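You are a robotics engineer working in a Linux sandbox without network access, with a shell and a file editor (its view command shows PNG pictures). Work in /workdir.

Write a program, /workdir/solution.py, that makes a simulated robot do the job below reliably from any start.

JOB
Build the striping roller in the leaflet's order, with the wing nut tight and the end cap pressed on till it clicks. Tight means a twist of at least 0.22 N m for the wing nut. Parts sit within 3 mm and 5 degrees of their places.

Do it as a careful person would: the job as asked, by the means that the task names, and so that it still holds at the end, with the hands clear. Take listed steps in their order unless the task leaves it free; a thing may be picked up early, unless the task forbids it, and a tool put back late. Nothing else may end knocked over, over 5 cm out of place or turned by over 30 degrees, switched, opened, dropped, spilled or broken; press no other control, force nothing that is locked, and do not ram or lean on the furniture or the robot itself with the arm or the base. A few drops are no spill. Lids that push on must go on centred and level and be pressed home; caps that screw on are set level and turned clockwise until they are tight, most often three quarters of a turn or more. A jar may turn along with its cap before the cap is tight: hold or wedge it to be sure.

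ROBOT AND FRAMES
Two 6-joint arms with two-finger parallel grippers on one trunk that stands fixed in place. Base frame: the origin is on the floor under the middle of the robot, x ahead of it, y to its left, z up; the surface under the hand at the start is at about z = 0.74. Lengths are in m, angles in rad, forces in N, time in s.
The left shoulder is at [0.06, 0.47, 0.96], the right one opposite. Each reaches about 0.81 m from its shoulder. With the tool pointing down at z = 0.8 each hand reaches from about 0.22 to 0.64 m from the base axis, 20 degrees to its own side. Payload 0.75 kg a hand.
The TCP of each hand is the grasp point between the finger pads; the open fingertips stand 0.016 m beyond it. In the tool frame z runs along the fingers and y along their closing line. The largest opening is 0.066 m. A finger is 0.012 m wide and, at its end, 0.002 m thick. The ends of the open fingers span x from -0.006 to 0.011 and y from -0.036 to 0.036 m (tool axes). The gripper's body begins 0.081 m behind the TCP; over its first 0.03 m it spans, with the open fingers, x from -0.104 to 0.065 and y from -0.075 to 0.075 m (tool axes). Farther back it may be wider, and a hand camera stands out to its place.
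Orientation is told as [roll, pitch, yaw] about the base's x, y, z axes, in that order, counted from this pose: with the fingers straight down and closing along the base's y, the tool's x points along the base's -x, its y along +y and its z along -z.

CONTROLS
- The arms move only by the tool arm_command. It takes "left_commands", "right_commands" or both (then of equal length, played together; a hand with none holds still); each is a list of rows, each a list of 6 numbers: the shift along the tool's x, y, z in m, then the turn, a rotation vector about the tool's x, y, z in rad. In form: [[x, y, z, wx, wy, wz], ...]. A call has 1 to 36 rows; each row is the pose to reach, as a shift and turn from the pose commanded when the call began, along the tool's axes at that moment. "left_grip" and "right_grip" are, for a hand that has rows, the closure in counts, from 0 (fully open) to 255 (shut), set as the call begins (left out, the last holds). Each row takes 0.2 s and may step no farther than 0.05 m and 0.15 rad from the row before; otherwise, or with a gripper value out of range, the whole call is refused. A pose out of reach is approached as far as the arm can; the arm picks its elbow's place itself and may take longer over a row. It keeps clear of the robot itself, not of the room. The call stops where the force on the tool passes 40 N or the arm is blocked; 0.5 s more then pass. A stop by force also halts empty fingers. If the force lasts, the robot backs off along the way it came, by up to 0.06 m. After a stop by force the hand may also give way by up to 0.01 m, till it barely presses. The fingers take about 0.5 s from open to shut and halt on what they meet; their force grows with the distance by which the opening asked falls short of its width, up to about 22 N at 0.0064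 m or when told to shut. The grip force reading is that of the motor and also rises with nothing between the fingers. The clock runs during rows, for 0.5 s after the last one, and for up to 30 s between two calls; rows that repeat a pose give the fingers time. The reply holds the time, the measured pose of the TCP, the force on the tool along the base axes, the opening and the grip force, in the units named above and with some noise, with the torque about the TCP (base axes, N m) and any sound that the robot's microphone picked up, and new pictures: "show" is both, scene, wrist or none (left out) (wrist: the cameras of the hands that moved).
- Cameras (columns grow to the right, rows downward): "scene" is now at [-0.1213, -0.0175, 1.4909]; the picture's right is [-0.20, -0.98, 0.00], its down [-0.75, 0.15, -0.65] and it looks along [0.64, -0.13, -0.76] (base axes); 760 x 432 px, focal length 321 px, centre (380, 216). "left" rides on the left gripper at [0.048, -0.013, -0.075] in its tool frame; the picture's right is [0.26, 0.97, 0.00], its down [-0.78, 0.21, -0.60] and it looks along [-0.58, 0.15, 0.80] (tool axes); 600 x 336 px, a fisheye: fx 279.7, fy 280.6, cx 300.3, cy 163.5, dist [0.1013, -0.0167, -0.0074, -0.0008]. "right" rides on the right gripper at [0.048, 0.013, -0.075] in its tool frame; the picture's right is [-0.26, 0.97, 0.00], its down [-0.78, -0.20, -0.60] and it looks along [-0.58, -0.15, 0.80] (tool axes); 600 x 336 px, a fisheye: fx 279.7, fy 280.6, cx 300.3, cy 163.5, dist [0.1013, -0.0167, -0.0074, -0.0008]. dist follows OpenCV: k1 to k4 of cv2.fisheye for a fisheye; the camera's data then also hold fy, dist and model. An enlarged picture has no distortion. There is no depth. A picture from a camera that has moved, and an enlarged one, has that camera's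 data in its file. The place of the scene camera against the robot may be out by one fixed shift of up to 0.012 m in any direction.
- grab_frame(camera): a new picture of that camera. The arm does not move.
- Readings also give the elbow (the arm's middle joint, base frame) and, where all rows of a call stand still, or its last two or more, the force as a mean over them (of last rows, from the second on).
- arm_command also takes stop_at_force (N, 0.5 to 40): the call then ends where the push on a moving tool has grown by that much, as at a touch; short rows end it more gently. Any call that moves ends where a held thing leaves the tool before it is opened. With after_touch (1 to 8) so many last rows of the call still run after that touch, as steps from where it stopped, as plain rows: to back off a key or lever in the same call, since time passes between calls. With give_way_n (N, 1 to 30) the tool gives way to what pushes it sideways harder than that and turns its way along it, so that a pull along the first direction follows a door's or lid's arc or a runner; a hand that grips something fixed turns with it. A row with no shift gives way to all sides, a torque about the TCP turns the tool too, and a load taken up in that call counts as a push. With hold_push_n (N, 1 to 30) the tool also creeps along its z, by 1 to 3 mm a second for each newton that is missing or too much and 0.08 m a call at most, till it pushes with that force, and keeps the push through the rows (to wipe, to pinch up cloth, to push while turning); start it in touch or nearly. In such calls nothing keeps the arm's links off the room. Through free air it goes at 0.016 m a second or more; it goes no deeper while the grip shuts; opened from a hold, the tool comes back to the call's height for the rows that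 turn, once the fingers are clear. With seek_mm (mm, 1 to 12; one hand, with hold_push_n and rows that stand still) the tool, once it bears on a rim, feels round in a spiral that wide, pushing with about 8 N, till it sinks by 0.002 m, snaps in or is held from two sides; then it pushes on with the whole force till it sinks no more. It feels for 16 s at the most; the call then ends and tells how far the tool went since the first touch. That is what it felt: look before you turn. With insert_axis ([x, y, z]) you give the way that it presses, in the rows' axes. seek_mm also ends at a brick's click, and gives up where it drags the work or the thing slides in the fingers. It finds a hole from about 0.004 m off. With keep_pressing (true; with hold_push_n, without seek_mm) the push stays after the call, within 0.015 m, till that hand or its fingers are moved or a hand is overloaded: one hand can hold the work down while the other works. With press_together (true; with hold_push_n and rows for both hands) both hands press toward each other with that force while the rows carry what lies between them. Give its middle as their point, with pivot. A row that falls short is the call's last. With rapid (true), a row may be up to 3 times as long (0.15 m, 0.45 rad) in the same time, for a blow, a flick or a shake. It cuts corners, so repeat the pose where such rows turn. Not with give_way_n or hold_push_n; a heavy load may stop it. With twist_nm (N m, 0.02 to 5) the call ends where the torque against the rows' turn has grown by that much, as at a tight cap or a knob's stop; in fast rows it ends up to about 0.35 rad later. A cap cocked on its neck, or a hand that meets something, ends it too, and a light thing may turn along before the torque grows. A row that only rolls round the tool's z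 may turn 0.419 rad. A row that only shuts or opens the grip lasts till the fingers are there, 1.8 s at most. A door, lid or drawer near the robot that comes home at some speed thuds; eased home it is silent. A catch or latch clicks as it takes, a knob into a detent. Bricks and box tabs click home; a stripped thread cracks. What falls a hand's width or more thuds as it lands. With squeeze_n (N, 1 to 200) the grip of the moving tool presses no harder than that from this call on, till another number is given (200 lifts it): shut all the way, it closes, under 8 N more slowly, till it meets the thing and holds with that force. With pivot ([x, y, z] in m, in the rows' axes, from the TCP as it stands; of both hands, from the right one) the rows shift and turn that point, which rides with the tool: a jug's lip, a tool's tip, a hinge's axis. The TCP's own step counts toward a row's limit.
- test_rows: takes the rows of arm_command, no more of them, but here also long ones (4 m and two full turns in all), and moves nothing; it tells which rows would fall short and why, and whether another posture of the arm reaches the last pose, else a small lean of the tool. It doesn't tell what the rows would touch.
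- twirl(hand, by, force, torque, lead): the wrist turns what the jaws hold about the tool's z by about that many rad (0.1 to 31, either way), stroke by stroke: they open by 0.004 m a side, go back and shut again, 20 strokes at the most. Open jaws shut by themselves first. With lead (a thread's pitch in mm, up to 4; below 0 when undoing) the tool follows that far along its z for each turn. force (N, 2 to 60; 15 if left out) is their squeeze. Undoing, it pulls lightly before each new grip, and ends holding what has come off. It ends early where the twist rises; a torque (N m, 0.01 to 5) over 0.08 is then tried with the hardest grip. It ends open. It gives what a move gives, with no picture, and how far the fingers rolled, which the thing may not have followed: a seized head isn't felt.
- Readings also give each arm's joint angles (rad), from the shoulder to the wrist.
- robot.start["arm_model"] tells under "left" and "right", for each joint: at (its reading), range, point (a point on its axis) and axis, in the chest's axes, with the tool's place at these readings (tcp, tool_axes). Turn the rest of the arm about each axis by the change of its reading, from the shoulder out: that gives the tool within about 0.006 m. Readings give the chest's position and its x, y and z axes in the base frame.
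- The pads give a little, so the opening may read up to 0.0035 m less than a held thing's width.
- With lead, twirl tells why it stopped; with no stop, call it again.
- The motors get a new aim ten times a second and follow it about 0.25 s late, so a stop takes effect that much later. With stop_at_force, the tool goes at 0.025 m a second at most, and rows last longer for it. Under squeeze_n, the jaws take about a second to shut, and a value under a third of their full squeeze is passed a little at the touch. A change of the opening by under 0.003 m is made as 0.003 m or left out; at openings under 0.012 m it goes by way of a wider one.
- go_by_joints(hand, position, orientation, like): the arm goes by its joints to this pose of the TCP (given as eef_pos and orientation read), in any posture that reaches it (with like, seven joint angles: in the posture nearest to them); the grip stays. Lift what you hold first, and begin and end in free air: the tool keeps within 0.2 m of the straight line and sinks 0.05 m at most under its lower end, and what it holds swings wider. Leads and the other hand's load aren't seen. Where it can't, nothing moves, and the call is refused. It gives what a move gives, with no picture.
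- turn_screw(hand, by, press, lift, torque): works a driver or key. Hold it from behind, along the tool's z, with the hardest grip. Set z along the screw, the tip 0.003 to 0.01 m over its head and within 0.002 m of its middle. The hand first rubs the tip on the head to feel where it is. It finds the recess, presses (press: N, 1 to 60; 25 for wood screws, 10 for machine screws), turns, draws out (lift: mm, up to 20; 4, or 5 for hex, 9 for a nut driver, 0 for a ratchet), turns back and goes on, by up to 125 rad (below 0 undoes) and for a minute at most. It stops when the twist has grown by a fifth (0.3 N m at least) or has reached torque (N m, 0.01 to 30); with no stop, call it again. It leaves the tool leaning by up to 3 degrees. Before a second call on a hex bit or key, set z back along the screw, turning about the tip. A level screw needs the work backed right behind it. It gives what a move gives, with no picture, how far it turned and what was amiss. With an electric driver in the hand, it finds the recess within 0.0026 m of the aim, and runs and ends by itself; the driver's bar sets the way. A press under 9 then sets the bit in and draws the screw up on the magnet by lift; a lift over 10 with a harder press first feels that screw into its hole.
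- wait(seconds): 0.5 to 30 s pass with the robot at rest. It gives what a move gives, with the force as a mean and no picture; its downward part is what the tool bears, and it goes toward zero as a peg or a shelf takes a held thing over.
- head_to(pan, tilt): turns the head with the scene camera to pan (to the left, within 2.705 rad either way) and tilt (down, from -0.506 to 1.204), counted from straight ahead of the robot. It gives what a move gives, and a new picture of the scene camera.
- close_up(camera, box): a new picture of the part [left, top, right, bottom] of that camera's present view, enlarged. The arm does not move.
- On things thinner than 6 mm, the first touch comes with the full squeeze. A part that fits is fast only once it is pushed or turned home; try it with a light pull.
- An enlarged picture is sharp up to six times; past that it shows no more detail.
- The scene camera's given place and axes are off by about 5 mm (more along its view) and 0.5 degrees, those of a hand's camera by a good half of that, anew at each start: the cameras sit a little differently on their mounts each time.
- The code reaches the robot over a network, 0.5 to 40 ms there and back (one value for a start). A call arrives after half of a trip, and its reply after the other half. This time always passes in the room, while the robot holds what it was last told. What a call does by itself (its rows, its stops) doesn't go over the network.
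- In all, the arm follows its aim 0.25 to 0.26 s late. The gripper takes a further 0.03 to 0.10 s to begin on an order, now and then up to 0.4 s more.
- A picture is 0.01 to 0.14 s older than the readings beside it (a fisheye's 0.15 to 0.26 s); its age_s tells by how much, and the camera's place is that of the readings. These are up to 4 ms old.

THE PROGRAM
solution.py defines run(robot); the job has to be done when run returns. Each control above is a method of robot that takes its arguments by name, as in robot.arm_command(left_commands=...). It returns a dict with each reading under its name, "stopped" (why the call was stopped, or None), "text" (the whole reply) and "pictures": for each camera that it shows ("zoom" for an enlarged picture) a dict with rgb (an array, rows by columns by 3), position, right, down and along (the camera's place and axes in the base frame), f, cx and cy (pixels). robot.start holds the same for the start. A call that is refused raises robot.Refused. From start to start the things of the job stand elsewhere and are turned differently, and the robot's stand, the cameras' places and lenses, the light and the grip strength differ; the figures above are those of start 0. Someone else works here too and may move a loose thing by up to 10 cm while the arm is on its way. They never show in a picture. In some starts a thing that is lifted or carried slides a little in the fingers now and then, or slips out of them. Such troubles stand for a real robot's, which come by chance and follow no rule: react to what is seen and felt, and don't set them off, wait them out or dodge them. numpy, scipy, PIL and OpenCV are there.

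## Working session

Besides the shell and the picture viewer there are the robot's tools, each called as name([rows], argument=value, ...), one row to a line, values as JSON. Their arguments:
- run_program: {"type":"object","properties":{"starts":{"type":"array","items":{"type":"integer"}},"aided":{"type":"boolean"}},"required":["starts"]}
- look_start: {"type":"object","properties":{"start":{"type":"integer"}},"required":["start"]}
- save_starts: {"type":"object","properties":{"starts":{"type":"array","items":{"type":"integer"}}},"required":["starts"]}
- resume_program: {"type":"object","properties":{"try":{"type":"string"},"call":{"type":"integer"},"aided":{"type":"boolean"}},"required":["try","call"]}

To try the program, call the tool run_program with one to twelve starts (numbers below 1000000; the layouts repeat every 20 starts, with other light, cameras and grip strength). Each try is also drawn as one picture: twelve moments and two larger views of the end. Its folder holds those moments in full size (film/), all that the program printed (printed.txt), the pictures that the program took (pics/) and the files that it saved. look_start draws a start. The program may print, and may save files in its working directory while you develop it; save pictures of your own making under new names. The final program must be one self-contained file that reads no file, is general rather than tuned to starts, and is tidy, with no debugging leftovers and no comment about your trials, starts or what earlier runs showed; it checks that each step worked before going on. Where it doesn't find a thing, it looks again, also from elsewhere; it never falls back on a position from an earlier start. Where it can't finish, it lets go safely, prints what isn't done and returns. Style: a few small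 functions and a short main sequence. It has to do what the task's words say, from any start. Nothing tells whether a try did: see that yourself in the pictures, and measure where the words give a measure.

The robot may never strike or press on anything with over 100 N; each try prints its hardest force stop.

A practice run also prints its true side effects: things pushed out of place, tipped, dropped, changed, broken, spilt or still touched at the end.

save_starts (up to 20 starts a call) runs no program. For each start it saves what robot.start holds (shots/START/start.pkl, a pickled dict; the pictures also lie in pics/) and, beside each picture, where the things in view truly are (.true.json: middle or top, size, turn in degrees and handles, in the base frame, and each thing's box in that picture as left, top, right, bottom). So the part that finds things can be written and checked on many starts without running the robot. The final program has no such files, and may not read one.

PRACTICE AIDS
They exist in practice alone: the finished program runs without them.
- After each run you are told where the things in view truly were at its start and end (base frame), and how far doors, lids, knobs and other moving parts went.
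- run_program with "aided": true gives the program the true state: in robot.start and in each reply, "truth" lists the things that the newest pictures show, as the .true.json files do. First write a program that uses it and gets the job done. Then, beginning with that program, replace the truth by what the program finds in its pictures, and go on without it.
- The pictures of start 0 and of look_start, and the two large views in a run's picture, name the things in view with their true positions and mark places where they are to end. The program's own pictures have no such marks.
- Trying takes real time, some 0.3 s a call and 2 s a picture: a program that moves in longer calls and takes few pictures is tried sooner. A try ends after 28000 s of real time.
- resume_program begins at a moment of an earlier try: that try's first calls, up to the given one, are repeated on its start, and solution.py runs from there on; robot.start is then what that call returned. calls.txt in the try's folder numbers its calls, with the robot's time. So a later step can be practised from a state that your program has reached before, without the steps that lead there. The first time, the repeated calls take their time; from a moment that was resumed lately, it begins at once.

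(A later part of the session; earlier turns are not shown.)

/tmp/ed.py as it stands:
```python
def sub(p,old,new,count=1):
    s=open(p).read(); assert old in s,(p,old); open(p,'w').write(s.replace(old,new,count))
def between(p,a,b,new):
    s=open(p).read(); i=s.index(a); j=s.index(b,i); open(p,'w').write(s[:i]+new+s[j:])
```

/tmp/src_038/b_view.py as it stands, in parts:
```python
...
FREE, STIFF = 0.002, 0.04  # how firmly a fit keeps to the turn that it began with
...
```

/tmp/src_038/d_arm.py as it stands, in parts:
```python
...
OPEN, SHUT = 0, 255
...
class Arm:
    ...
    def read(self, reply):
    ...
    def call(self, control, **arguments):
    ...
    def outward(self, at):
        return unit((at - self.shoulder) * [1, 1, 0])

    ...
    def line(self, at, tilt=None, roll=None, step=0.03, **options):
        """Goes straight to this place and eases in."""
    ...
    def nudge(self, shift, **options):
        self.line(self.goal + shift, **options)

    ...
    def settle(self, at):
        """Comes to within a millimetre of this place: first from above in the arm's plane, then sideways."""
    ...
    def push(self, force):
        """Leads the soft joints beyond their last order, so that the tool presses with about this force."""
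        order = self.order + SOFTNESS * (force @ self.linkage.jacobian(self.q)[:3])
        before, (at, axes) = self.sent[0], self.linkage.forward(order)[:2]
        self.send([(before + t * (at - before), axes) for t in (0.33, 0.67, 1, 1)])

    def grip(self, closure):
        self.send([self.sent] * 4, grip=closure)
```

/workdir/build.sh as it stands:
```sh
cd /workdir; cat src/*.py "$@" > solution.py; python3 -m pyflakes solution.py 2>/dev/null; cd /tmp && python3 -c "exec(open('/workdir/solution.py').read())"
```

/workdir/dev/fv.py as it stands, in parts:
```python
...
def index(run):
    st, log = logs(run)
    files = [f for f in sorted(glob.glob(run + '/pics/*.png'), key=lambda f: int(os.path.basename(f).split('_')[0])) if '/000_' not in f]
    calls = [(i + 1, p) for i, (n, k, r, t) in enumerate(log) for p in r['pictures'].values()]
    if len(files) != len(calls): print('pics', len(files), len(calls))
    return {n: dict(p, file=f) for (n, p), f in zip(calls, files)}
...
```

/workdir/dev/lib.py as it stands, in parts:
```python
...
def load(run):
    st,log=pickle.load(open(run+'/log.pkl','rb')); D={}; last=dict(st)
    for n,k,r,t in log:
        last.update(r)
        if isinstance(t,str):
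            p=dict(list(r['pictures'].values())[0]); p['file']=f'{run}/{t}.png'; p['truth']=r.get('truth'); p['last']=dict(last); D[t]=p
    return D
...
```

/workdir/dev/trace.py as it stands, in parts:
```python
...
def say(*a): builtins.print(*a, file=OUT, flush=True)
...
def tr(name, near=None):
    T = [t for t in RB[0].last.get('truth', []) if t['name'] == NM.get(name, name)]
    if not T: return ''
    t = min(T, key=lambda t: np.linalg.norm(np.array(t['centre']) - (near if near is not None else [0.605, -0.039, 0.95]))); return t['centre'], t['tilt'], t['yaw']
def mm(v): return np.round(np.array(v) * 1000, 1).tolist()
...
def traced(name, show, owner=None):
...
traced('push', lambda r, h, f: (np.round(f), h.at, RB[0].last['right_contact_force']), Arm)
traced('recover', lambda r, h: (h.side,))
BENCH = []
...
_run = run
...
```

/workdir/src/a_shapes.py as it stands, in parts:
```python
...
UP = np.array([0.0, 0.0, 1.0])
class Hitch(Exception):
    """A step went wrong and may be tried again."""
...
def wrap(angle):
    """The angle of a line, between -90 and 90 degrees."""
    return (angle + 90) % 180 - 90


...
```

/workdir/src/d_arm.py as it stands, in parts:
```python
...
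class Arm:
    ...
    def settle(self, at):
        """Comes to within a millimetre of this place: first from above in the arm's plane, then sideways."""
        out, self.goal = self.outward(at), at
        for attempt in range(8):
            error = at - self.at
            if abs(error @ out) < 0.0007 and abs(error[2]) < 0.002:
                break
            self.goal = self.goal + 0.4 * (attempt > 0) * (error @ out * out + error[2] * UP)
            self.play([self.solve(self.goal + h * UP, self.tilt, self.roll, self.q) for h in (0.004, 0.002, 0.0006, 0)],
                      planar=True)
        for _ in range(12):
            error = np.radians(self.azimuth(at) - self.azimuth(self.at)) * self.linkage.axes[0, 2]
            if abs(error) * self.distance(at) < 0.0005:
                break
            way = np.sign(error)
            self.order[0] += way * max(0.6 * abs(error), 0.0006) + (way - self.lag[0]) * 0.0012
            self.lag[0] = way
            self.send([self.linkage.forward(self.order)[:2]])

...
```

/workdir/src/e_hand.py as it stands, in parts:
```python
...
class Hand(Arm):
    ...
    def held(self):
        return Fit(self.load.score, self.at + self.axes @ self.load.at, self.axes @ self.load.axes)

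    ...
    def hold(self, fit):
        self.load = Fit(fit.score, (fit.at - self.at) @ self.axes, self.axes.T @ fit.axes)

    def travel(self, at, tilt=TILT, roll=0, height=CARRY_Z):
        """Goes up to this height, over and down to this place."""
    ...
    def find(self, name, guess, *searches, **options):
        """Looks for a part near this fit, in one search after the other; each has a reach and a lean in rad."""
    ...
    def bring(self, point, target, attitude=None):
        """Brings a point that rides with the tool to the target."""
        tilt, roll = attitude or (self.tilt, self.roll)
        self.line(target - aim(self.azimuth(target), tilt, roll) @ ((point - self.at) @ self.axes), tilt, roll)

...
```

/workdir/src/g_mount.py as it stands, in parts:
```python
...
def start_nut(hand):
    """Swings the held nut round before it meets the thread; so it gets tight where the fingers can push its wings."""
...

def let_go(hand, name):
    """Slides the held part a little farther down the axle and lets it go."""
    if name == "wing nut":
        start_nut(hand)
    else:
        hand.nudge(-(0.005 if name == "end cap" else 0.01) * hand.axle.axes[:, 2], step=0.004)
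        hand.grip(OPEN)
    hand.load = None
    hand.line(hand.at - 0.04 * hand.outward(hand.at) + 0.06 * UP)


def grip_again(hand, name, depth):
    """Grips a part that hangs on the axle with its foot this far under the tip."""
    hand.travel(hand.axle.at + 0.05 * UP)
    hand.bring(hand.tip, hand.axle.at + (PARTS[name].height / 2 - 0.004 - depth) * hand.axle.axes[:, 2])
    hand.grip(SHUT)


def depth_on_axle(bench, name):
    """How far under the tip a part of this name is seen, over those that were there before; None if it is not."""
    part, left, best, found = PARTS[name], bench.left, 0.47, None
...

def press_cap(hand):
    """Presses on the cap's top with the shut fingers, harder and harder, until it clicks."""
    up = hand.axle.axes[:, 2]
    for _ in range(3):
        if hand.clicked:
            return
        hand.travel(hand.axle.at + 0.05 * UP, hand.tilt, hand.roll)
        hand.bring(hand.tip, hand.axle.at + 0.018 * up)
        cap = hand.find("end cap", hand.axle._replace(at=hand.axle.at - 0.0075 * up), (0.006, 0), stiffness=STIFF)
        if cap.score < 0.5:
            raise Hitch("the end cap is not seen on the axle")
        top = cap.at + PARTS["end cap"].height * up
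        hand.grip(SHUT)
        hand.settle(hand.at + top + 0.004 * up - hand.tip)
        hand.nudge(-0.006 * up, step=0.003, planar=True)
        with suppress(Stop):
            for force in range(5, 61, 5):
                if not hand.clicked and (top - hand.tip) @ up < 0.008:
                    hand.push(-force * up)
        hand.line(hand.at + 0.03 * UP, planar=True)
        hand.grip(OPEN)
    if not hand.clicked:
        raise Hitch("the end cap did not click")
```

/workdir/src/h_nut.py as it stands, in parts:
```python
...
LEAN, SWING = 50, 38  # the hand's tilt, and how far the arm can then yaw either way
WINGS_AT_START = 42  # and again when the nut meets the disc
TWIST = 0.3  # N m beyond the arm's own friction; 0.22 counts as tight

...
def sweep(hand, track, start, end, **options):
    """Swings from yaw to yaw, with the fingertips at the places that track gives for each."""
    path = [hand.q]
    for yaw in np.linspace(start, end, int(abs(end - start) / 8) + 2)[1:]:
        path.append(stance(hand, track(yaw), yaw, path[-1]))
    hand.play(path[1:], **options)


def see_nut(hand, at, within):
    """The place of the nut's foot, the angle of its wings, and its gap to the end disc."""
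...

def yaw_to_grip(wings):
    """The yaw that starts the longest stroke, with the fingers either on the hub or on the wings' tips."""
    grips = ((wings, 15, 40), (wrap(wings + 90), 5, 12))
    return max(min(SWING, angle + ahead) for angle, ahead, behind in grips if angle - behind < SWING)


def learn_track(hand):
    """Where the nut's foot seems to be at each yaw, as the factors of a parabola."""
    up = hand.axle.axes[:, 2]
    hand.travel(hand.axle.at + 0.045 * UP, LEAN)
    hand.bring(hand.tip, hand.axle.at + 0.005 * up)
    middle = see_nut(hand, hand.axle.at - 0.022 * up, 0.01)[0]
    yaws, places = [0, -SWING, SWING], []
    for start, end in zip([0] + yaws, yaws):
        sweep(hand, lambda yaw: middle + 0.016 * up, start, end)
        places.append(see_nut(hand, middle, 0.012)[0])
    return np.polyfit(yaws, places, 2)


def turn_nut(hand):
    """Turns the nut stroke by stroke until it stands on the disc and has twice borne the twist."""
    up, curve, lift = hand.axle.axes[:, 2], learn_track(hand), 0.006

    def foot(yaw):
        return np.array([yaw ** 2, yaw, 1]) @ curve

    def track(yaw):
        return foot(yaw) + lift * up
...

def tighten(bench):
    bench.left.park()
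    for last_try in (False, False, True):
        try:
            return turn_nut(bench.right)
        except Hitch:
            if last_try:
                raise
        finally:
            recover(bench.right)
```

```bash
cd /workdir; grep -v -e " sweep " runs/040_start25/log.txt | grep -v -e "^PAST -[12]\?[0-9][0-9][0-9]" | awk '!/see_nut/ || c++<5' | cut -c1-220
```

```text
RESUMED wing nut 995.0
POINT wing nut #0 t995
  #4 t1003 choose f0 [] wing nut left [0.4917 0.137 ] 0.79 room 29.5 tilt 5 3
  #7 t1008 first_look f0 [0.75] [-2.9, 1.9, -3.5] [-0.0231 -0.0874  0.9959]
  #21 t1026 check_load f6 [0.53, 0.65] 0.0172 [-0.9, -1.8, 4.2] ([0.488, 0.127, 0.812], 4, -136.0)
  #21 t1026 pick f0  [0.56, 0.58, 0.56, 0.61, 0.56, 0.53, 0.65]
  #21 t1026 free_spot f8 [] [0.374 0.012] [40.4, 73.6]
  #32 t1048 put f8 [] [0.1, -1.5, 2.5]
  #35 t1054 choose f8 [] wing nut right [0.3666 0.0159] 0.7 room 74.1 tilt 45 3
  #38 t1060 first_look f8 [0.78] [-0.6, -12.7, -0.7] [0.0048 0.0065 1.    ]
  #47 t1071 check_load f12 [0.71] 0.016 [1.5, 0.3, 0.6] ([0.367, 0.005, 0.812], 1, 76.0)
  #47 t1071 pick f8  [0.53, 0.65, 0.78, 0.79, 0.8, 0.81, 0.71]
  #50 t1076 check_load f13 [0.69] 0.016 [0.2, 0.4, 0.9] ([0.607, -0.038, 0.968], 1, 57.0)
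  #52 t1079 axle_in f14 [0.49] [0.0, 0.0, 0.0]
  #55 t1081 gauge f15 [0.68, 0.82, 0.76] e [2.1, 0.7] gap 11.7 lean [0.1, -0.1] ([0.604, -0.04, 0.947], 1, 57.0)
  #62 t1090 gauge f18 [0.69, 0.86, 0.72] e [0.1, 0.2] gap 3.3 lean [0.7, -0.5] ([0.605, -0.039, 0.939], 1, 57.0)
  #65 t1092 gauge f21 [0.66, 0.78, 0.67] e [0.5, -0.1] gap -12.9 lean [0.9, -0.2] ([0.604, -0.039, 0.923], 1, 57.0)
  #69 t1100 start_nut f24 [] [13.0, 10.3, 0.0]
  #74 t1105 axle_in f24 [0.73] [4.5, 3.5, 3.3]
  #74 t1105 depth_on_axle f24 [0.73] 20.1 27.0 ([0.605, -0.039, 0.916], 0, 80.0)
POINT tighten #74 t1105
  #80 t1115 see_nut f25 [0.55, 0.56, 0.78, 0.64] [-0.3, -0.2, 1.0] tip [0.3, -0.3, 23.4] wings 42 gap 7.0 ([0.605, -0.039, 0.916], 0, 80.0)
  #82 t1116 see_nut f29 [0.31, 0.45, 0.77, 0.68] [-0.1, -0.0, 0.7] tip [0.0, 2.1, 14.8] wings 42 gap 7.1 ([0.605, -0.039, 0.916], 0, 80.0)
  #84 t1118 see_nut f33 [0.78, 0.8, 0.8, 0.69] [0.3, -0.2, 1.8] tip [-0.0, 4.6, 12.9] wings 42 gap 7.3 ([0.605, -0.039, 0.916], 0, 80.0)
  #86 t1122 see_nut f37 [0.51, 0.58, 0.78, 0.66] [-0.3, 0.9, 2.2] tip [0.9, -4.3, 11.9] wings 43 gap 7.2 ([0.605, -0.039, 0.916], 0, 80.0)
  #88 t1123 see_nut f41 [0.49, 0.5, 0.7, 0.63] [-0.3, 0.4, -0.2] tip [-0.7, 1.7, 7.4] wings 43 gap 7.2 ([0.605, -0.039, 0.916], 0, 80.0)
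   STEP free #192 t1366 cmd 38 meas 37.8 nut -95.0 w 16.8 [-0.15, 0.08, 0.17] [1.7, -0.3, 2.6] z -0.8
   STEP free #194 t1367 cmd 30 meas 30.3 nut -95.0 w 16.0 [0.01, 0.13, 0.06] [13.2, 6.8, -2.2] z -0.5
   STEP free #196 t1368 cmd 22 meas 22.3 nut -100.0 w 16.0 [0.03, 0.15, 0.09] [12.8, 8.0, -2.6] z -0.4
   STEP free #198 t1370 cmd 14 meas 14.0 nut -107.0 w 16.0 [0.01, 0.17, 0.07] [12.1, 7.4, -1.3] z -0.4
   STEP free #200 t1371 cmd 6 meas 6.2 nut -115.0 w 16.0 [-0.05, 0.19, 0.07] [11.6, 7.2, -2.6] z -0.5
   STEP free #202 t1372 cmd -2 meas -2.2 nut -123.0 w 16.0 [0.02, 0.11, 0.0] [-5.2, -5.8, 1.5] z -0.5
   STEP free #204 t1373 cmd -10 meas -10.5 nut -130.0 w 16.0 [0.16, -0.07, 0.1] [-7.6, -8.6, 0.6] z -0.5
   STEP free #206 t1374 cmd -18 meas -18.5 nut -138.0 w 16.0 [0.17, 0.04, 0.11] [-7.3, -9.3, 1.4] z -0.5
   STEP free #208 t1375 cmd -26 meas -26.7 nut -146.0 w 16.0 [0.22, -0.04, 0.14] [-8.4, -8.8, 1.2] z -0.5
   STEP free #210 t1376 cmd -34 meas -34.6 nut -154.0 w 16.0 [0.17, 0.03, 0.17] [-8.0, -9.7, 0.2] z -0.8
   WAITED [0.04, 0.06, 0.04] -154.0
PAST -80.0
PAST -5.0
   STEP seat0 #247 t1456 cmd 38 meas 38.0 nut 85.0 w 16.4 [0.06, -0.11, -0.14] [-2.8, -0.6, 2.2] z -0.6
   STEP seat0 #249 t1457 cmd 34 meas 34.3 nut 89.0 w 16.0 [0.01, 0.21, 0.1] [13.8, 6.9, -1.7] z -0.3
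   STEP seat0 #251 t1458 cmd 30 meas 30.2 nut 88.0 w 15.6 [0.02, 0.15, 0.14] [13.5, 5.8, -2.0] z -0.2
   STEP seat0 #253 t1459 cmd 26 meas 26.0 nut 86.0 w 15.6 [-0.02, 0.19, 0.16] [11.4, 6.4, -1.9] z -0.2
   STEP seat0 #255 t1460 cmd 22 meas 21.9 nut 83.0 w 16.0 [-0.01, 0.26, 0.21] [11.3, 5.2, -1.9] z -0.2
   STEP seat0 #257 t1461 cmd 18 meas 18.3 nut 80.0 w 16.0 [-0.1, 0.28, 0.27] [10.7, 5.4, -1.7] z -0.2
   STEP seat0 #259 t1462 cmd 14 meas 13.9 nut 76.0 w 16.0 [-0.08, 0.28, 0.26] [10.1, 4.2, -0.9] z -0.3
   STEP seat0 #261 t1463 cmd 10 meas 10.1 nut 72.0 w 16.0 [0.0, 0.28, 0.25] [9.6, 6.2, -1.6] z -0.3
   STEP seat0 #263 t1464 cmd 6 meas 6.2 nut 69.0 w 16.0 [0.01, 0.3, 0.26] [10.0, 5.5, -1.0] z -0.5
   STEP seat0 #265 t1465 cmd 2 meas 1.8 nut 65.0 w 16.0 [-0.08, 0.3, 0.3] [9.5, 5.7, -1.5] z -0.5
   STEP seat0 #267 t1466 cmd -2 meas -2.5 nut 61.0 w 16.0 [-0.19, 0.3, 0.21] [-4.9, -5.7, 1.7] z -0.3
   STEP seat0 #269 t1467 cmd -6 meas -6.4 nut 57.0 w 16.4 [0.25, -0.04, 0.41] [-8.9, -8.7, 0.3] z -0.2
   STEP seat0 #271 t1468 cmd -10 meas -10.8 nut 54.0 w 16.4 [0.11, -0.09, 0.38] [-8.6, -8.8, 1.3] z -0.1
   STEP seat0 #273 t1469 cmd -14 meas -14.1 nut 50.0 w 16.4 [0.29, -0.06, 0.43] [-7.1, -7.8, 0.4] z -0.1
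   STEP seat0 #275 t1470 cmd -18 meas -18.4 nut 46.0 w 16.4 [0.23, 0.07, 0.57] [-8.9, -9.0, 1.6] z -0.1
   STEP seat0 #277 t1471 cmd -22 meas -22.3 nut 44.0 w 16.4 [0.31, -0.04, 0.59] [-6.1, -7.8, -0.4] z -0.0
   STEP seat0 #279 t1472 cmd -26 meas -26.2 nut 41.0 w 16.8 [0.26, -0.01, 0.64] [-5.0, -9.4, -1.2] z -0.1
   STEP seat0 #281 t1473 cmd -30 meas -30.6 nut 38.0 w 17.2 [0.16, 0.05, 0.63] [-8.0, -10.5, 0.9] z -0.1
   STEP seat0 #283 t1474 cmd -34 meas -34.2 nut 36.0 w 17.9 [0.24, -0.01, 0.7] [-6.9, -9.8, 1.2] z -0.0
   STEP seat0 #285 t1474 cmd -38 meas -38.4 nut 36.0 w 19.1 [0.33, -0.05, 0.66] [-7.0, -10.7, 0.4] z 0.9
   WAITED [0.22, -0.01, 0.55] 35.0
PAST 45.0
PAST 45.0
   STEP seat1 #294 t1486 cmd 12 meas 11.4 nut 35.0 w 16.4 [-0.06, 0.13, 0.25] [13.1, 7.1, -2.7] z -0.4
   STEP seat1 #296 t1487 cmd 4 meas 3.7 nut 35.0 w 16.8 [-0.07, 0.2, 0.18] [10.4, 7.8, -1.6] z -0.5
   STEP seat1 #298 t1489 cmd -4 meas -4.3 nut 35.0 w 17.2 [0.03, 0.15, 0.08] [-4.2, -4.1, 1.0] z -0.3
   STEP seat1 #300 t1490 cmd -12 meas -12.3 nut 35.0 w 16.8 [0.23, -0.01, 0.1] [-8.1, -7.4, 1.1] z -0.5
   STEP seat1 #302 t1491 cmd -20 meas -20.5 nut 35.0 w 16.0 [0.13, 0.03, 0.02] [-7.4, -7.8, 0.1] z -0.5
   STEP seat1 #304 t1492 cmd -28 meas -28.4 nut 35.0 w 16.0 [0.21, 0.0, 0.3] [-6.6, -7.3, 0.3] z -0.4
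   STEP seat1 #306 t1493 cmd -36 meas -36.4 nut 34.0 w 17.9 [0.17, 0.11, 0.54] [-5.3, -9.1, 1.0] z -0.7
   WAITED [0.19, 0.01, 0.49] 34.0
  #312 t1504 recover f249 [] right
POINT end cap #312 t1504
  #313 t1504 choose f249 [] end cap right [0.4349 0.0793] 0.93 room 79.7 tilt 45 0
  #316 t1510 first_look f249 [0.88] [-0.7, -9.3, -3.5] [0.0201 0.028  0.9994]
  #326 t1519 check_load f253 [0.81] 0.0148 [-0.7, 0.6, 2.7] ([0.434, 0.069, 0.81], 0, -134.0)
  #326 t1519 pick f249  [0.68, 0.6, 0.88, 0.87, 0.9, 0.88, 0.81]
  #329 t1524 check_load f254 [0.8] 0.0148 [-0.7, 0.5, 2.5] ([0.607, -0.039, 0.967], 0, -151.0)
  #331 t1527 axle_in f255 [0.62] [-0.2, -0.2, -0.2]
  #334 t1529 gauge f256 [0.73, 0.85, 0.79] e [1.5, -0.4] gap 13.5 lean [-3.3, 0.6] ([0.603, -0.039, 0.947], 3, -152.0)
  #337 t1530 gauge f259 [0.68, 0.84, 0.85] e [-0.2, -0.9] gap 8.7 lean [3.4, -0.4] ([0.603, -0.038, 0.943], 1, -151.0)
  #340 t1532 gauge f262 [0.74, 0.81, 0.89] e [-0.4, 0.7] gap 8.4 lean [1.2, -0.4] ([0.604, -0.039, 0.942], 3, -151.0)
  #355 t1542 gauge f265 [0.72, 0.83, 0.84] e [1.3, -0.3] gap -2.2 lean [-2.9, 0.1] ([0.603, -0.039, 0.932], 3, -151.0)
  #365 t1552 gauge f268 [0.74, 0.76, 0.86] e [1.1, -0.9] gap 2.6 lean [-3.4, -0.0] ([0.603, -0.038, 0.936], 4, -151.0)
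  #380 t1566 gauge f271 [0.72, 0.91, 0.93] e [-0.9, -0.1] gap -7.1 lean [-2.3, -0.2] ([0.605, -0.038, 0.928], 3, -151.0)
CAP threaded False [ 0.6043 -0.0408  0.9376] [ 0.604  -0.0417  0.9382] [2.5, 0.7, 4.5]
  #381 t1567 push f274 [] [-0. -0. -2.] [ 0.6043 -0.0409  0.9375] [2.8, 1.4, 7.4]
   CAP 2.5 False sunk 0.1 0.0148 ([0.605, -0.038, 0.927], 3, -151.0) ([0.541, -0.102, 0.84], 0, -135.0)
  #383 t1569 push f274 [] [-0. -0. -5.] [ 0.6042 -0.0413  0.9374] [-3.0, -3.7, 8.2]
   CAP 5.0 False sunk 0.2 0.0148 ([0.605, -0.038, 0.927], 3, -151.0) ([0.541, -0.102, 0.84], 0, -135.0)
  #385 t1570 push f274 [] [-0. -0. -7.] [ 0.604  -0.0412  0.9373] [1.4, 1.1, 11.1]
   CAP 7.5 False sunk 0.3 0.0148 ([0.604, -0.038, 0.927], 3, -151.0) ([0.541, -0.102, 0.84], 0, -135.0)
  #387 t1571 push f274 [] [ -0.  -0. -10.] [ 0.6047 -0.0412  0.9371] [2.5, 1.6, 13.1]
   CAP 10.0 False sunk 0.5 0.0148 ([0.605, -0.038, 0.927], 3, -151.0) ([0.541, -0.102, 0.84], 0, -135.0)
   >> 389 None ['heard: snap'] [5.8, 4.3, 14.9] [-0.08, 0.05, 0.06]
  #389 t1573 push f274 [] [ -0.  -0. -12.] [ 0.6049 -0.0411  0.9362] [5.8, 4.3, 14.9]
   CAP 12.5 True sunk 1.4 0.0148 ([0.605, -0.038, 0.926], 3, -151.0) ([0.541, -0.102, 0.84], 0, -135.0)
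  #391 t1574 push f274 [] [ -0.  -0. -15.] [ 0.6042 -0.0416  0.936 ] [2.5, 1.5, 16.2]
   CAP 15.0 True sunk 1.6 0.0148 ([0.605, -0.038, 0.926], 2, -151.0) ([0.541, -0.102, 0.84], 0, -135.0)
  #393 t1576 push f274 [] [ -0.  -0. -17.] [ 0.6038 -0.0414  0.9359] [2.9, 3.0, 17.0]
   CAP 17.5 True sunk 1.7 0.0148 ([0.604, -0.038, 0.926], 2, -151.0) ([0.541, -0.102, 0.84], 0, -135.0)
  #395 t1577 push f274 [] [ -0.  -0. -20.] [ 0.6035 -0.0414  0.9359] [5.8, 3.9, 19.8]
   CAP 20.0 True sunk 1.7 0.0148 ([0.604, -0.038, 0.926], 0, -152.0) ([0.541, -0.102, 0.84], 0, -135.0)
  #397 t1578 push f274 [] [ -0.  -0. -22.] [ 0.6034 -0.0413  0.9355] [7.3, 4.8, 21.6]
   CAP 22.5 True sunk 2.1 0.0148 ([0.604, -0.038, 0.926], 0, -152.0) ([0.541, -0.102, 0.84], 0, -135.0)
  #399 t1580 push f274 [] [ -0.  -0. -25.] [ 0.6023 -0.0425  0.9269] [6.0, 3.4, 19.8]
   CAP 25.0 True sunk 10.7 0.014 ([0.604, -0.038, 0.926], 0, -154.0) ([0.541, -0.102, 0.84], 0, -135.0)
  #401 t1581 push f274 [] [0. 0. 0.] [ 0.6022 -0.0428  0.9271] [-11.0, -8.6, -3.0]
```

```bash
cd /workdir; PYTHONPATH=/tmp python3 - <<'E'
from ed import *
a,b,c,d,e,f,g,h,i=[f'src/{n}.py' for n in 'a_shapes b_view c_scene d_arm e_hand f_fetch g_mount h_nut i_run'.split()]
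sub(d,'''            self.order[0] += way * max(0.6 * abs(error), 0.0006) + (way - self.lag[0]) * 0.0012
            self.lag[0] = way
''','''            order = self.order[0] + way * max(0.6 * abs(error), 0.0006) + (way - self.lag[0]) * 0.0012
            self.order[0], self.lag[0] = np.clip(order, *(self.q[0] + error + np.array([-0.015, 0.015]))), way
''')
between(g,"def let_go(","def grip_again(",'''def press(hand, way, most):
    """Pushes down the axle, harder and harder up to most (in N), until it clicks or the hand has sunk this way."""
    up, start = hand.axle.axes[:, 2], hand.at
    for force in np.arange(5, most + 1, 2.5):
        if not hand.clicked and (start - hand.at) @ up < way:
            hand.push(-force * up)
    hand.push(0 * up)


def let_go(hand, name):
    """Slides the held part farther down the axle and lets it go."""
    up = hand.axle.axes[:, 2]
    if name == "wing nut":
        start_nut(hand)
    else:
        if name == "end cap":
            press(hand, 0.012 - (hand.axle.at - hand.held.at) @ up, 25)
        else:
            hand.nudge(-0.01 * up, step=0.004)
        hand.grip(OPEN)
    hand.load = None
    hand.line(hand.at - 0.04 * hand.outward(hand.at) + 0.06 * UP)


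''')
sub(g,'''    hand.grip(SHUT)


def depth_on''','''    hand.grip(SHUT)
    hand.hold(hand.axle._replace(at=hand.axle.at - depth * hand.axle.axes[:, 2]))


def depth_on''')
s=open(g).read(); s=s[:s.index("def press_cap(")]+'''def press_cap(hand):
    """If the cap has not clicked yet, presses on its top with the shut fingers."""
    up = hand.axle.axes[:, 2]
    for _ in range(3):
        if hand.clicked:
            return
        hand.travel(hand.axle.at + 0.05 * UP)
        hand.bring(hand.tip, hand.axle.at + 0.02 * up)
        cap = hand.find("end cap", hand.axle._replace(at=hand.axle.at - 0.0075 * up), (0.006, 0), stiffness=STIFF)
        if cap.score < 0.5:
            raise Hitch("the end cap is not seen on the axle")
        hand.grip(SHUT)
        hand.settle(hand.at + cap.at + 0.023 * up - hand.tip)
        hand.nudge(-0.011 * up, step=0.003, planar=True)
        press(hand, 0.005, 32)
        hand.line(hand.at + 0.03 * UP, planar=True)
        hand.grip(OPEN)
    if not hand.clicked:
        raise Hitch("the end cap did not click")


'''
open(g,'w').write(s)
sub(h,"WINGS_AT_START = 42","WINGS_AT_START = 40")
sub(h,"TWIST = 0.3  # N m beyond the arm's own friction; 0.22 counts as tight","TWIST, TIGHT = 0.38, 0.27  # N m aimed at and accepted: the job's 0.22 and a margin for the reading")
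between(h,"def turn_nut(","def tighten(",'''def stroke(hand, track, yaw, seated):
    """Grips and swings; gives the yaw and twist reached. On the disc it goes in steps and rests to feel the twist."""
    twist = 0
    for end in np.linspace(-10, -SWING, 5) if seated else [-SWING]:
        if end < yaw and twist < TWIST:
            sweep(hand, track, yaw, end, grip=SHUT, pause=4 * (hand.width > 0.06))
            yaw = end
            if seated:
                hand.call("wait", seconds=1.5)
                twist = hand.torque @ hand.axle.axes[:, 2]
    return yaw, twist


def turn_nut(hand):
    """Turns the nut stroke by stroke until it stands on the disc and bears the twist."""
    up, curve, lift = hand.axle.axes[:, 2], learn_track(hand), 0.006

    def foot(yaw):
        return np.array([yaw ** 2, yaw, 1]) @ curve

    def track(yaw):
        return foot(yaw) + lift * up

    yaw, goal, leeway = SWING, SWING, 0.003
    for _ in range(75):
        sweep(hand, track, yaw, goal, grip=OPEN, pause=4 * (hand.width < 0.06))
        at, wings, gap = see_nut(hand, foot(goal), 0.004)
        curve[2] += (at - foot(goal)) * [0.3, 0.3, 1]
        low = 0.004 - (hand.tip - at) @ up
        yaw, goal, lift = goal, yaw_to_grip(wings), np.clip(lift + 0.5 * low, 0.002, 0.01)
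        if not -8 < yaw - goal < 6 or abs(low) > leeway:
            leeway += 0.0007
            continue
        end, twist = stroke(hand, track, yaw, gap < 0.0008)
        if twist > TIGHT:
            print(f"The wing nut bears {twist:.2f} N m.")
            return
        yaw, goal, leeway = end, yaw_to_grip(wrap(wings + end - yaw)), 0.003
    raise Hitch("the wing nut did not get tight")


''')
E
sed -n '/^def tighten/,$p' src/h_nut.py; grep -h "see_nut" runs/04*/log.txt runs/038_start2[0-9]/log.txt | grep -o "gap [-0-9.]* (\[[0-9., -]*\]" | awk '{z=$5; g[z]=g[z]" "$2} END{for(z in g) print z, g[z]}' | sort | head -3 | python3 -c "
import sys,numpy as np
for l in sys.stdin:
    p=l.split(); v=np.array(p[1:],float); print(p[0],len(v),np.percentile(v,[0,2,25,50,75,98,100]))"
```

```text
def tighten(bench):
    bench.left.park()
    for last_try in (False, False, True):
        try:
            return turn_nut(bench.right)
        except Hitch:
            if last_try:
                raise
        finally:
            recover(bench.right)


0.908] 145 [-0.8 -0.7 -0.6 -0.5 -0.4 -0.3 -0.1]
0.909] 43 [-0.3 -0.3  0.   0.1  0.4  0.7  0.7]
0.911] 211 [1.4 1.6 1.8 2.  2.  3.  3.2]
```

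```bash
cd /workdir; sed -i 's/gap < 0.0008/gap < 0.0005/' src/h_nut.py; for r in runs/03[58]_* runs/040*; do awk '/POINT tighten/,/POINT end cap/' $r/log.txt | grep -A3 HITCH | grep -e HITCH -e see_nut | grep -A1 HITCH | grep -v '^--' | sed -E 's/.*HITCH (.{50}).*/\1/; s/.*(wings.*)/     \1/' | paste - - | sed "s|^|$r |" | grep -v "0.908\]" | head -5; done; awk '/POINT tighten/,/POINT end cap/' runs/038_start29/log.txt | awk '/#1170 /,/#1200 /' | cut -c1-200;  awk '/POINT tighten/,/POINT end cap/' runs/038_start29/log.txt | awk '/#15[01][0-9] /,/#153[0-9] /' | cut -c1-200 | tail -20
```

```text
runs/035_start10 the wing nut is not seen on the axle fits 374 [0.2	     wings 12 gap 7.7 ([0.605, -0.04, 0.916], 0, 48.0)
runs/035_start10 the wing nut is not seen on the axle fits 507 [0.3	
runs/038_start20 stopped in row 13 (right hand): the held thing lef	     wings 28 gap 0.3 ([0.604, -0.039, 0.909], 0, -110.0)
runs/038_start29 stopped in row 13 (right hand): the held thing lef	     wings 48 gap 1.5 ([0.604, -0.039, 0.91], 0, -93.0)
  #1170 t1493 sweep f491 [] 42 -> -42 0.0405 [-8.7, -12.0, -0.1] [0.26, -0.06, 0.13]
  #1171 t1498 sweep f491 [] -42 -> 42 0.0659 [-14.0, -7.7, -0.3] [-0.04, -0.15, -0.16]
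  #1173 t1498 see_nut f491 [0.34, 0.33, 0.52, 0.38, 0.32, 0.37, 0.48, 0.37] [-0.7, -0.2, -1.1] tip [-0.8, -3.0, 3.4] wings 45 gap 2.4 ([0.604, -0.038, 0.911], 0, 84.0)
  #1174 t1502 sweep f501 [] 42 -> -42 0.0166 [-8.0, -11.5, -0.4] [0.24, 0.02, 0.16]
  #1175 t1507 sweep f501 [] -42 -> 42 0.0656 [-15.4, -7.2, -0.9] [-0.06, -0.15, -0.12]
  #1176 t1507 see_nut f501 [0.59, 0.41, 0.6, 0.61] [-1.9, -1.0, 0.9] tip [1.4, -3.4, 2.7] wings -33 gap 2.0 ([0.604, -0.038, 0.911], 0, 2.0)
  #1177 t1510 sweep f505 [] 42 -> -18 0.0656 [-4.5, -6.4, 1.6] [0.09, 0.03, 0.06]
  #1178 t1510 see_nut f505 [0.41, 0.54, 0.69, 0.62] [1.8, -0.5, -0.7] tip [-3.3, 2.8, 5.8] wings -37 gap 1.7 ([0.604, -0.038, 0.911], 0, 2.0)
  #1179 t1513 sweep f509 [] -18 -> 42 0.0656 [-4.3, -1.3, 0.9] [-0.07, -0.05, 0.03]
  #1180 t1513 see_nut f509 [0.44, 0.61, 0.6, 0.6] [-2.3, -0.8, -0.4] tip [1.4, -2.4, 3.8] wings -33 gap 2.0 ([0.604, -0.038, 0.911], 0, 2.0)
  #1181 t1516 sweep f513 [] 42 -> -18 0.0656 [-8.0, -8.1, 0.8] [0.18, -0.02, 0.06]
  #1182 t1516 see_nut f513 [0.3, 0.33, 0.66, 0.62] [1.8, 1.0, 0.1] tip [-3.5, 1.0, 4.4] wings -37 gap 1.8 ([0.604, -0.038, 0.911], 0, 2.0)
  #1183 t1518 sweep f517 [] -18 -> 42 0.0656 [-15.0, -7.3, 0.4] [0.04, -0.06, -0.13]
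  #1184 t1518 see_nut f517 [0.44, 0.6, 0.59, 0.6] [-1.5, -0.0, 0.8] tip [-0.4, -3.1, 2.8] wings -33 gap 2.0 ([0.604, -0.038, 0.911], 0, 2.0)
  #1185 t1522 sweep f521 [] 42 -> -18 0.0656 [-7.4, -7.7, -0.2] [0.06, -0.07, 0.09]
  #1186 t1522 see_nut f521 [0.29, 0.51, 0.68, 0.61] [1.9, 1.9, -1.2] tip [-4.7, 1.3, 5.7] wings -37 gap 1.8 ([0.604, -0.038, 0.911], 0, 2.0)
  #1187 t1524 sweep f525 [] -18 -> 42 0.0656 [-14.4, -6.7, 0.0] [-0.05, -0.13, -0.11]
  #1188 t1524 see_nut f525 [0.43, 0.58, 0.58, 0.59] [-2.0, -0.9, 1.4] tip [-0.4, -3.4, 0.6] wings -34 gap 2.0 ([0.604, -0.038, 0.911], 0, 2.0)
  #1189 t1527 sweep f529 [] 42 -> -19 0.0656 [-7.4, -6.1, 0.3] [0.01, -0.08, 0.05]
  #1190 t1527 see_nut f529 [0.33, 0.55, 0.72, 0.63] [1.5, 1.9, -1.7] tip [-3.4, -0.3, 7.7] wings -37 gap 1.7 ([0.604, -0.038, 0.911], 0, 2.0)
  #1191 t1530 sweep f533 [] -19 -> 42 0.0656 [-14.7, -7.4, -0.8] [0.09, -0.1, -0.14]
  #1192 t1530 see_nut f533 [0.45, 0.58, 0.57, 0.58] [-1.8, -0.6, 2.2] tip [0.1, -1.1, 1.0] wings -33 gap 2.0 ([0.604, -0.038, 0.911], 0, 2.0)
  #1193 t1533 sweep f537 [] 42 -> -18 0.0656 [-5.7, -6.6, 0.6] [0.05, -0.05, 0.06]
  #1194 t1533 see_nut f537 [0.31, 0.53, 0.69, 0.63] [1.5, 1.0, -2.4] tip [-3.3, 1.4, 6.8] wings -37 gap 1.7 ([0.604, -0.038, 0.911], 0, 2.0)
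  #1195 t1536 sweep f541 [] -18 -> 42 0.0656 [-6.7, -2.8, 0.8] [-0.08, -0.11, -0.08]
  #1196 t1536 see_nut f541 [0.43, 0.6, 0.59, 0.59] [-1.7, -1.8, 1.3] tip [0.7, -3.2, 0.6] wings -33 gap 2.0 ([0.604, -0.038, 0.911], 0, 2.0)
  #1197 t1538 sweep f545 [] 42 -> -18 0.0656 [-6.7, -8.7, 1.1] [0.18, -0.01, 0.03]
  #1198 t1538 see_nut f545 [0.43, 0.55, 0.7, 0.63] [1.8, 0.3, -0.4] tip [-3.4, 2.2, 6.9] wings -37 gap 1.8 ([0.604, -0.038, 0.911], 0, 2.0)
  #1199 t1541 sweep f549 [] -18 -> 42 0.0656 [-14.4, -7.0, -0.9] [0.05, -0.07, -0.1]
  #1200 t1541 see_nut f549 [0.42, 0.61, 0.6, 0.59] [-2.1, -0.4, 1.0] tip [0.1, -2.6, 2.7] wings -33 gap 2.0 ([0.604, -0.038, 0.911], 0, 2.0)
  #1510 t1970 sweep f1163 [] 42 -> -18 0.0656 [-7.1, -8.1, 0.2] [0.16, -0.03, 0.08]
  #1511 t1970 see_nut f1163 [0.4, 0.53, 0.69, 0.62] [0.2, -0.6, -1.7] tip [-0.4, 3.1, 6.6] wings -37 gap 1.7 ([0.604, -0.038, 0.911], 0, 2.0)
  #1512 t1973 sweep f1167 [] -18 -> 42 0.0656 [-14.6, -7.7, -0.6] [-0.05, -0.14, -0.11]
  #1513 t1973 see_nut f1167 [0.38, 0.4, 0.59, 0.6] [-0.0, 1.3, 1.3] tip [0.2, -4.5, 0.3] wings -34 gap 1.9 ([0.604, -0.038, 0.911], 0, 2.0)
  #1514 t1975 sweep f1171 [] 42 -> -19 0.0656 [-7.7, -8.3, 1.3] [0.17, -0.02, 0.09]
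  #1515 t1975 see_nut f1171 [0.42, 0.54, 0.68, 0.63] [0.0, -0.4, -1.1] tip [0.6, 3.2, 5.6] wings -37 gap 1.8 ([0.604, -0.038, 0.911], 0, 2.0)
  #1516 t1978 sweep f1175 [] -19 -> 42 0.0656 [-13.7, -7.6, -0.5] [0.05, -0.07, -0.12]
  #1517 t1978 see_nut f1175 [0.42, 0.61, 0.56, 0.61] [-0.3, 0.6, 1.4] tip [-0.1, -4.4, 2.3] wings -33 gap 2.0 ([0.604, -0.038, 0.911], 0, 2.0)
  #1518 t1981 sweep f1179 [] 42 -> -18 0.0656 [-8.4, -7.9, 0.9] [0.16, 0.02, 0.06]
  #1519 t1981 see_nut f1179 [0.37, 0.51, 0.68, 0.64] [-0.0, -1.1, -1.8] tip [-1.0, 4.5, 5.3] wings -37 gap 1.8 ([0.604, -0.038, 0.911], 0, 2.0)
  #1520 t1984 sweep f1183 [] -18 -> 42 0.0656 [-14.0, -6.8, -0.9] [0.1, -0.06, -0.09]
  #1521 t1984 see_nut f1183 [0.41, 0.52, 0.57, 0.6] [0.6, 2.1, 2.0] tip [-0.6, -3.7, 1.6] wings -34 gap 1.9 ([0.604, -0.038, 0.911], 0, 2.0)
  #1522 t1986 sweep f1187 [] 42 -> -19 0.0656 [-6.4, -9.1, 0.8] [0.19, -0.04, 0.09]
  #1523 t1986 see_nut f1187 [0.32, 0.52, 0.65, 0.63] [0.1, -1.0, -1.4] tip [0.5, 3.5, 4.4] wings -36 gap 1.8 ([0.604, -0.038, 0.911], 0, 2.0)
  #1524 t1989 sweep f1191 [] -19 -> -42 0.0158 [-10.7, -12.9, 0.9] [0.13, -0.05, 0.13]
  #1525 t1994 sweep f1191 [] -42 -> 36 0.0659 [-13.3, -6.5, 0.0] [-0.05, -0.16, -0.11]
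  #1526 t1994 see_nut f1191 [0.48, 0.54, 0.56, 0.57] [2.2, 1.8, -0.1] tip [-2.8, -6.1, 4.0] wings -55 gap 1.5 ([0.604, -0.038, 0.911], 0, -24.0)
   >> 1527 stopped in row 13 (right hand): the held thing left the tool; the commanded pose is now the measured one ['stopped in row 13 (right hand): the held thing left the tool; the commanded pose i
  #1527 t1998 sweep HITCH stopped in row 13 (right hand): the held thing left the tool; the commanded pose is now the measured one fits 1195 []
  #1531 t2004 sweep f1195 [] 0 -> 40 0.0659 [-13.8, -7.8, 0.0] [-0.03, -0.15, -0.17]
```

```bash
cd /workdir; PYTHONPATH=/tmp python3 - <<'E'
from ed import *
h='src/h_nut.py'
sub(h,"TWIST, TIGHT =","GRIPS = (0, 15, 40), (90, 5, 12)  # on hub and wing tips: the yaw against the wings, its play ahead and behind\nTWIST, TIGHT =")
between(h,"def yaw_to_grip(","def learn_track(",'''def yaw_to_grip(wings):
    """The yaw that starts the longest stroke."""
    return max(min(SWING, wrap(wings + angle) + ahead) for angle, ahead, behind in GRIPS
               if wrap(wings + angle) - behind < SWING)


def can_grip(wings, yaw):
    return any(-behind - 1 < wrap(yaw - wings - angle) < ahead + 6 for angle, ahead, behind in GRIPS)


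''')
sub(h,"if not -8 < yaw - goal < 6 or abs(low) > leeway:","if not can_grip(wings, yaw) or abs(low) > leeway:")
sub(h,"for last_try in (False, False, True):","for tries_left in range(4, -1, -1):")
sub(h,"            if last_try:\n","            if not tries_left:\n")
sub(h,"range(75)","range(80)")
sub('dev/trace.py',"traced('recover'","traced('stroke', lambda r, h, t, y, s: (s, r))\ntraced('press', lambda r, h, w, m: (mm(w), m, h.clicked, tr('end cap')))\ntraced('recover'")
E
cat src/h_nut.py | sed -n 1,12p; python3 - <<'E'
import glob,pickle
print({int(f.split('/')[1]):pickle.load(open(f,'rb'))['right_eef_pos'] for f in sorted(glob.glob('shots/*/start.pkl')) if int(f.split('/')[1])>=28})
E
cat > /tmp/var.py <<'E'
_press = press
def press(hand, way, most):
    if most < 30 and TOP: hand.nudge(-0.005 * hand.axle.axes[:, 2], step=0.004); return
    _press(hand, way, most)
def main(rb):
    global TOP
    TOP = int(round(rb.start['right_eef_pos'][0] * 1e4)) % 2 == 0
    say('VARIANT top', TOP); _run(rb)
E
sh build.sh dev/trace.py /tmp/var.py; cat > /tmp/unused.py <<'E'
import ast,sys,builtins,re
s=open('/workdir/solution.py' if len(sys.argv)<2 else sys.argv[1]).read(); t=ast.parse(s)
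import symtable
top=symtable.symtable(s,'x','exec'); defined={x.get_name() for x in top.get_symbols() if x.is_assigned() or x.is_imported() or x.is_namespace()}
used=set()
def walk(tb):
    for x in tb.get_symbols():
        if x.is_global() and x.is_referenced():
            used.add(x.get_name())
            if x.get_name() not in defined and not hasattr(builtins,x.get_name()): print('undefined',x.get_name(),tb.get_name())
        if tb.get_type()=='function' and x.is_local() and not x.is_referenced() and x.get_name() not in('_','.0','self') and not any(x.get_name() in c.get_identifiers() for c in tb.get_children()): print('unused local',x.get_name(),tb.get_name())
    for c in tb.get_children(): walk(c)
walk(top); print('unused',sorted(n for n in defined if len(re.findall(r'\b'+n+r'\b',s))<2))
for c in t.body:
    if isinstance(c,ast.ClassDef):
        for m in c.body:
            if isinstance(m,ast.FunctionDef) and len(re.findall(r'\.'+m.name+r'\b',s))<1 and m.name!='__init__': print('unused method',m.name)
print('long',[i+1 for i,l in enumerate(s.split('\n')) if len(l)>120])
E
cat src/*.py > /tmp/all.py; python3 /tmp/unused.py /tmp/all.py
```

```text
# ---------------------------------------------------------------------------------- the wing nut
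# The hand cannot stand over the axle, so it turns the nut in strokes, swinging round it while it
# leans. Yaw and wings are angles from the arm's own direction, and a stroke lowers both.

LEAN, SWING = 50, 38  # the hand's tilt, and how far the arm can then yaw either way
WINGS_AT_START = 40  # and again when the nut meets the disc
GRIPS = (0, 15, 40), (90, 5, 12)  # on hub and wing tips: the yaw against the wings, its play ahead and behind
TWIST, TIGHT = 0.38, 0.27  # N m aimed at and accepted: the job's 0.22 and a margin for the reading


def axes_at(hand, at):
    up = hand.axle.axes[:, 2]
{28: [0.3446, -0.0733, 1.0312], 29: [0.349, -0.0501, 1.0309]}
unused local share segments
unused local eye edges
unused local end edges
unused local now follow
unused local gx edge_maps
unused local gy edge_maps
unused local axes locate
unused local spins locate
unused local ahead locate
unused local axes locate_axle
unused local ahead locate_axle
unused local way find_frame
unused local around find_frame
unused local toward find_frame
unused local before push
unused local at push
unused local axes push
unused local hull prepare
unused local side depth_on_axle
unused local yaw lambda
unused ['run']
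long [266, 301]
```

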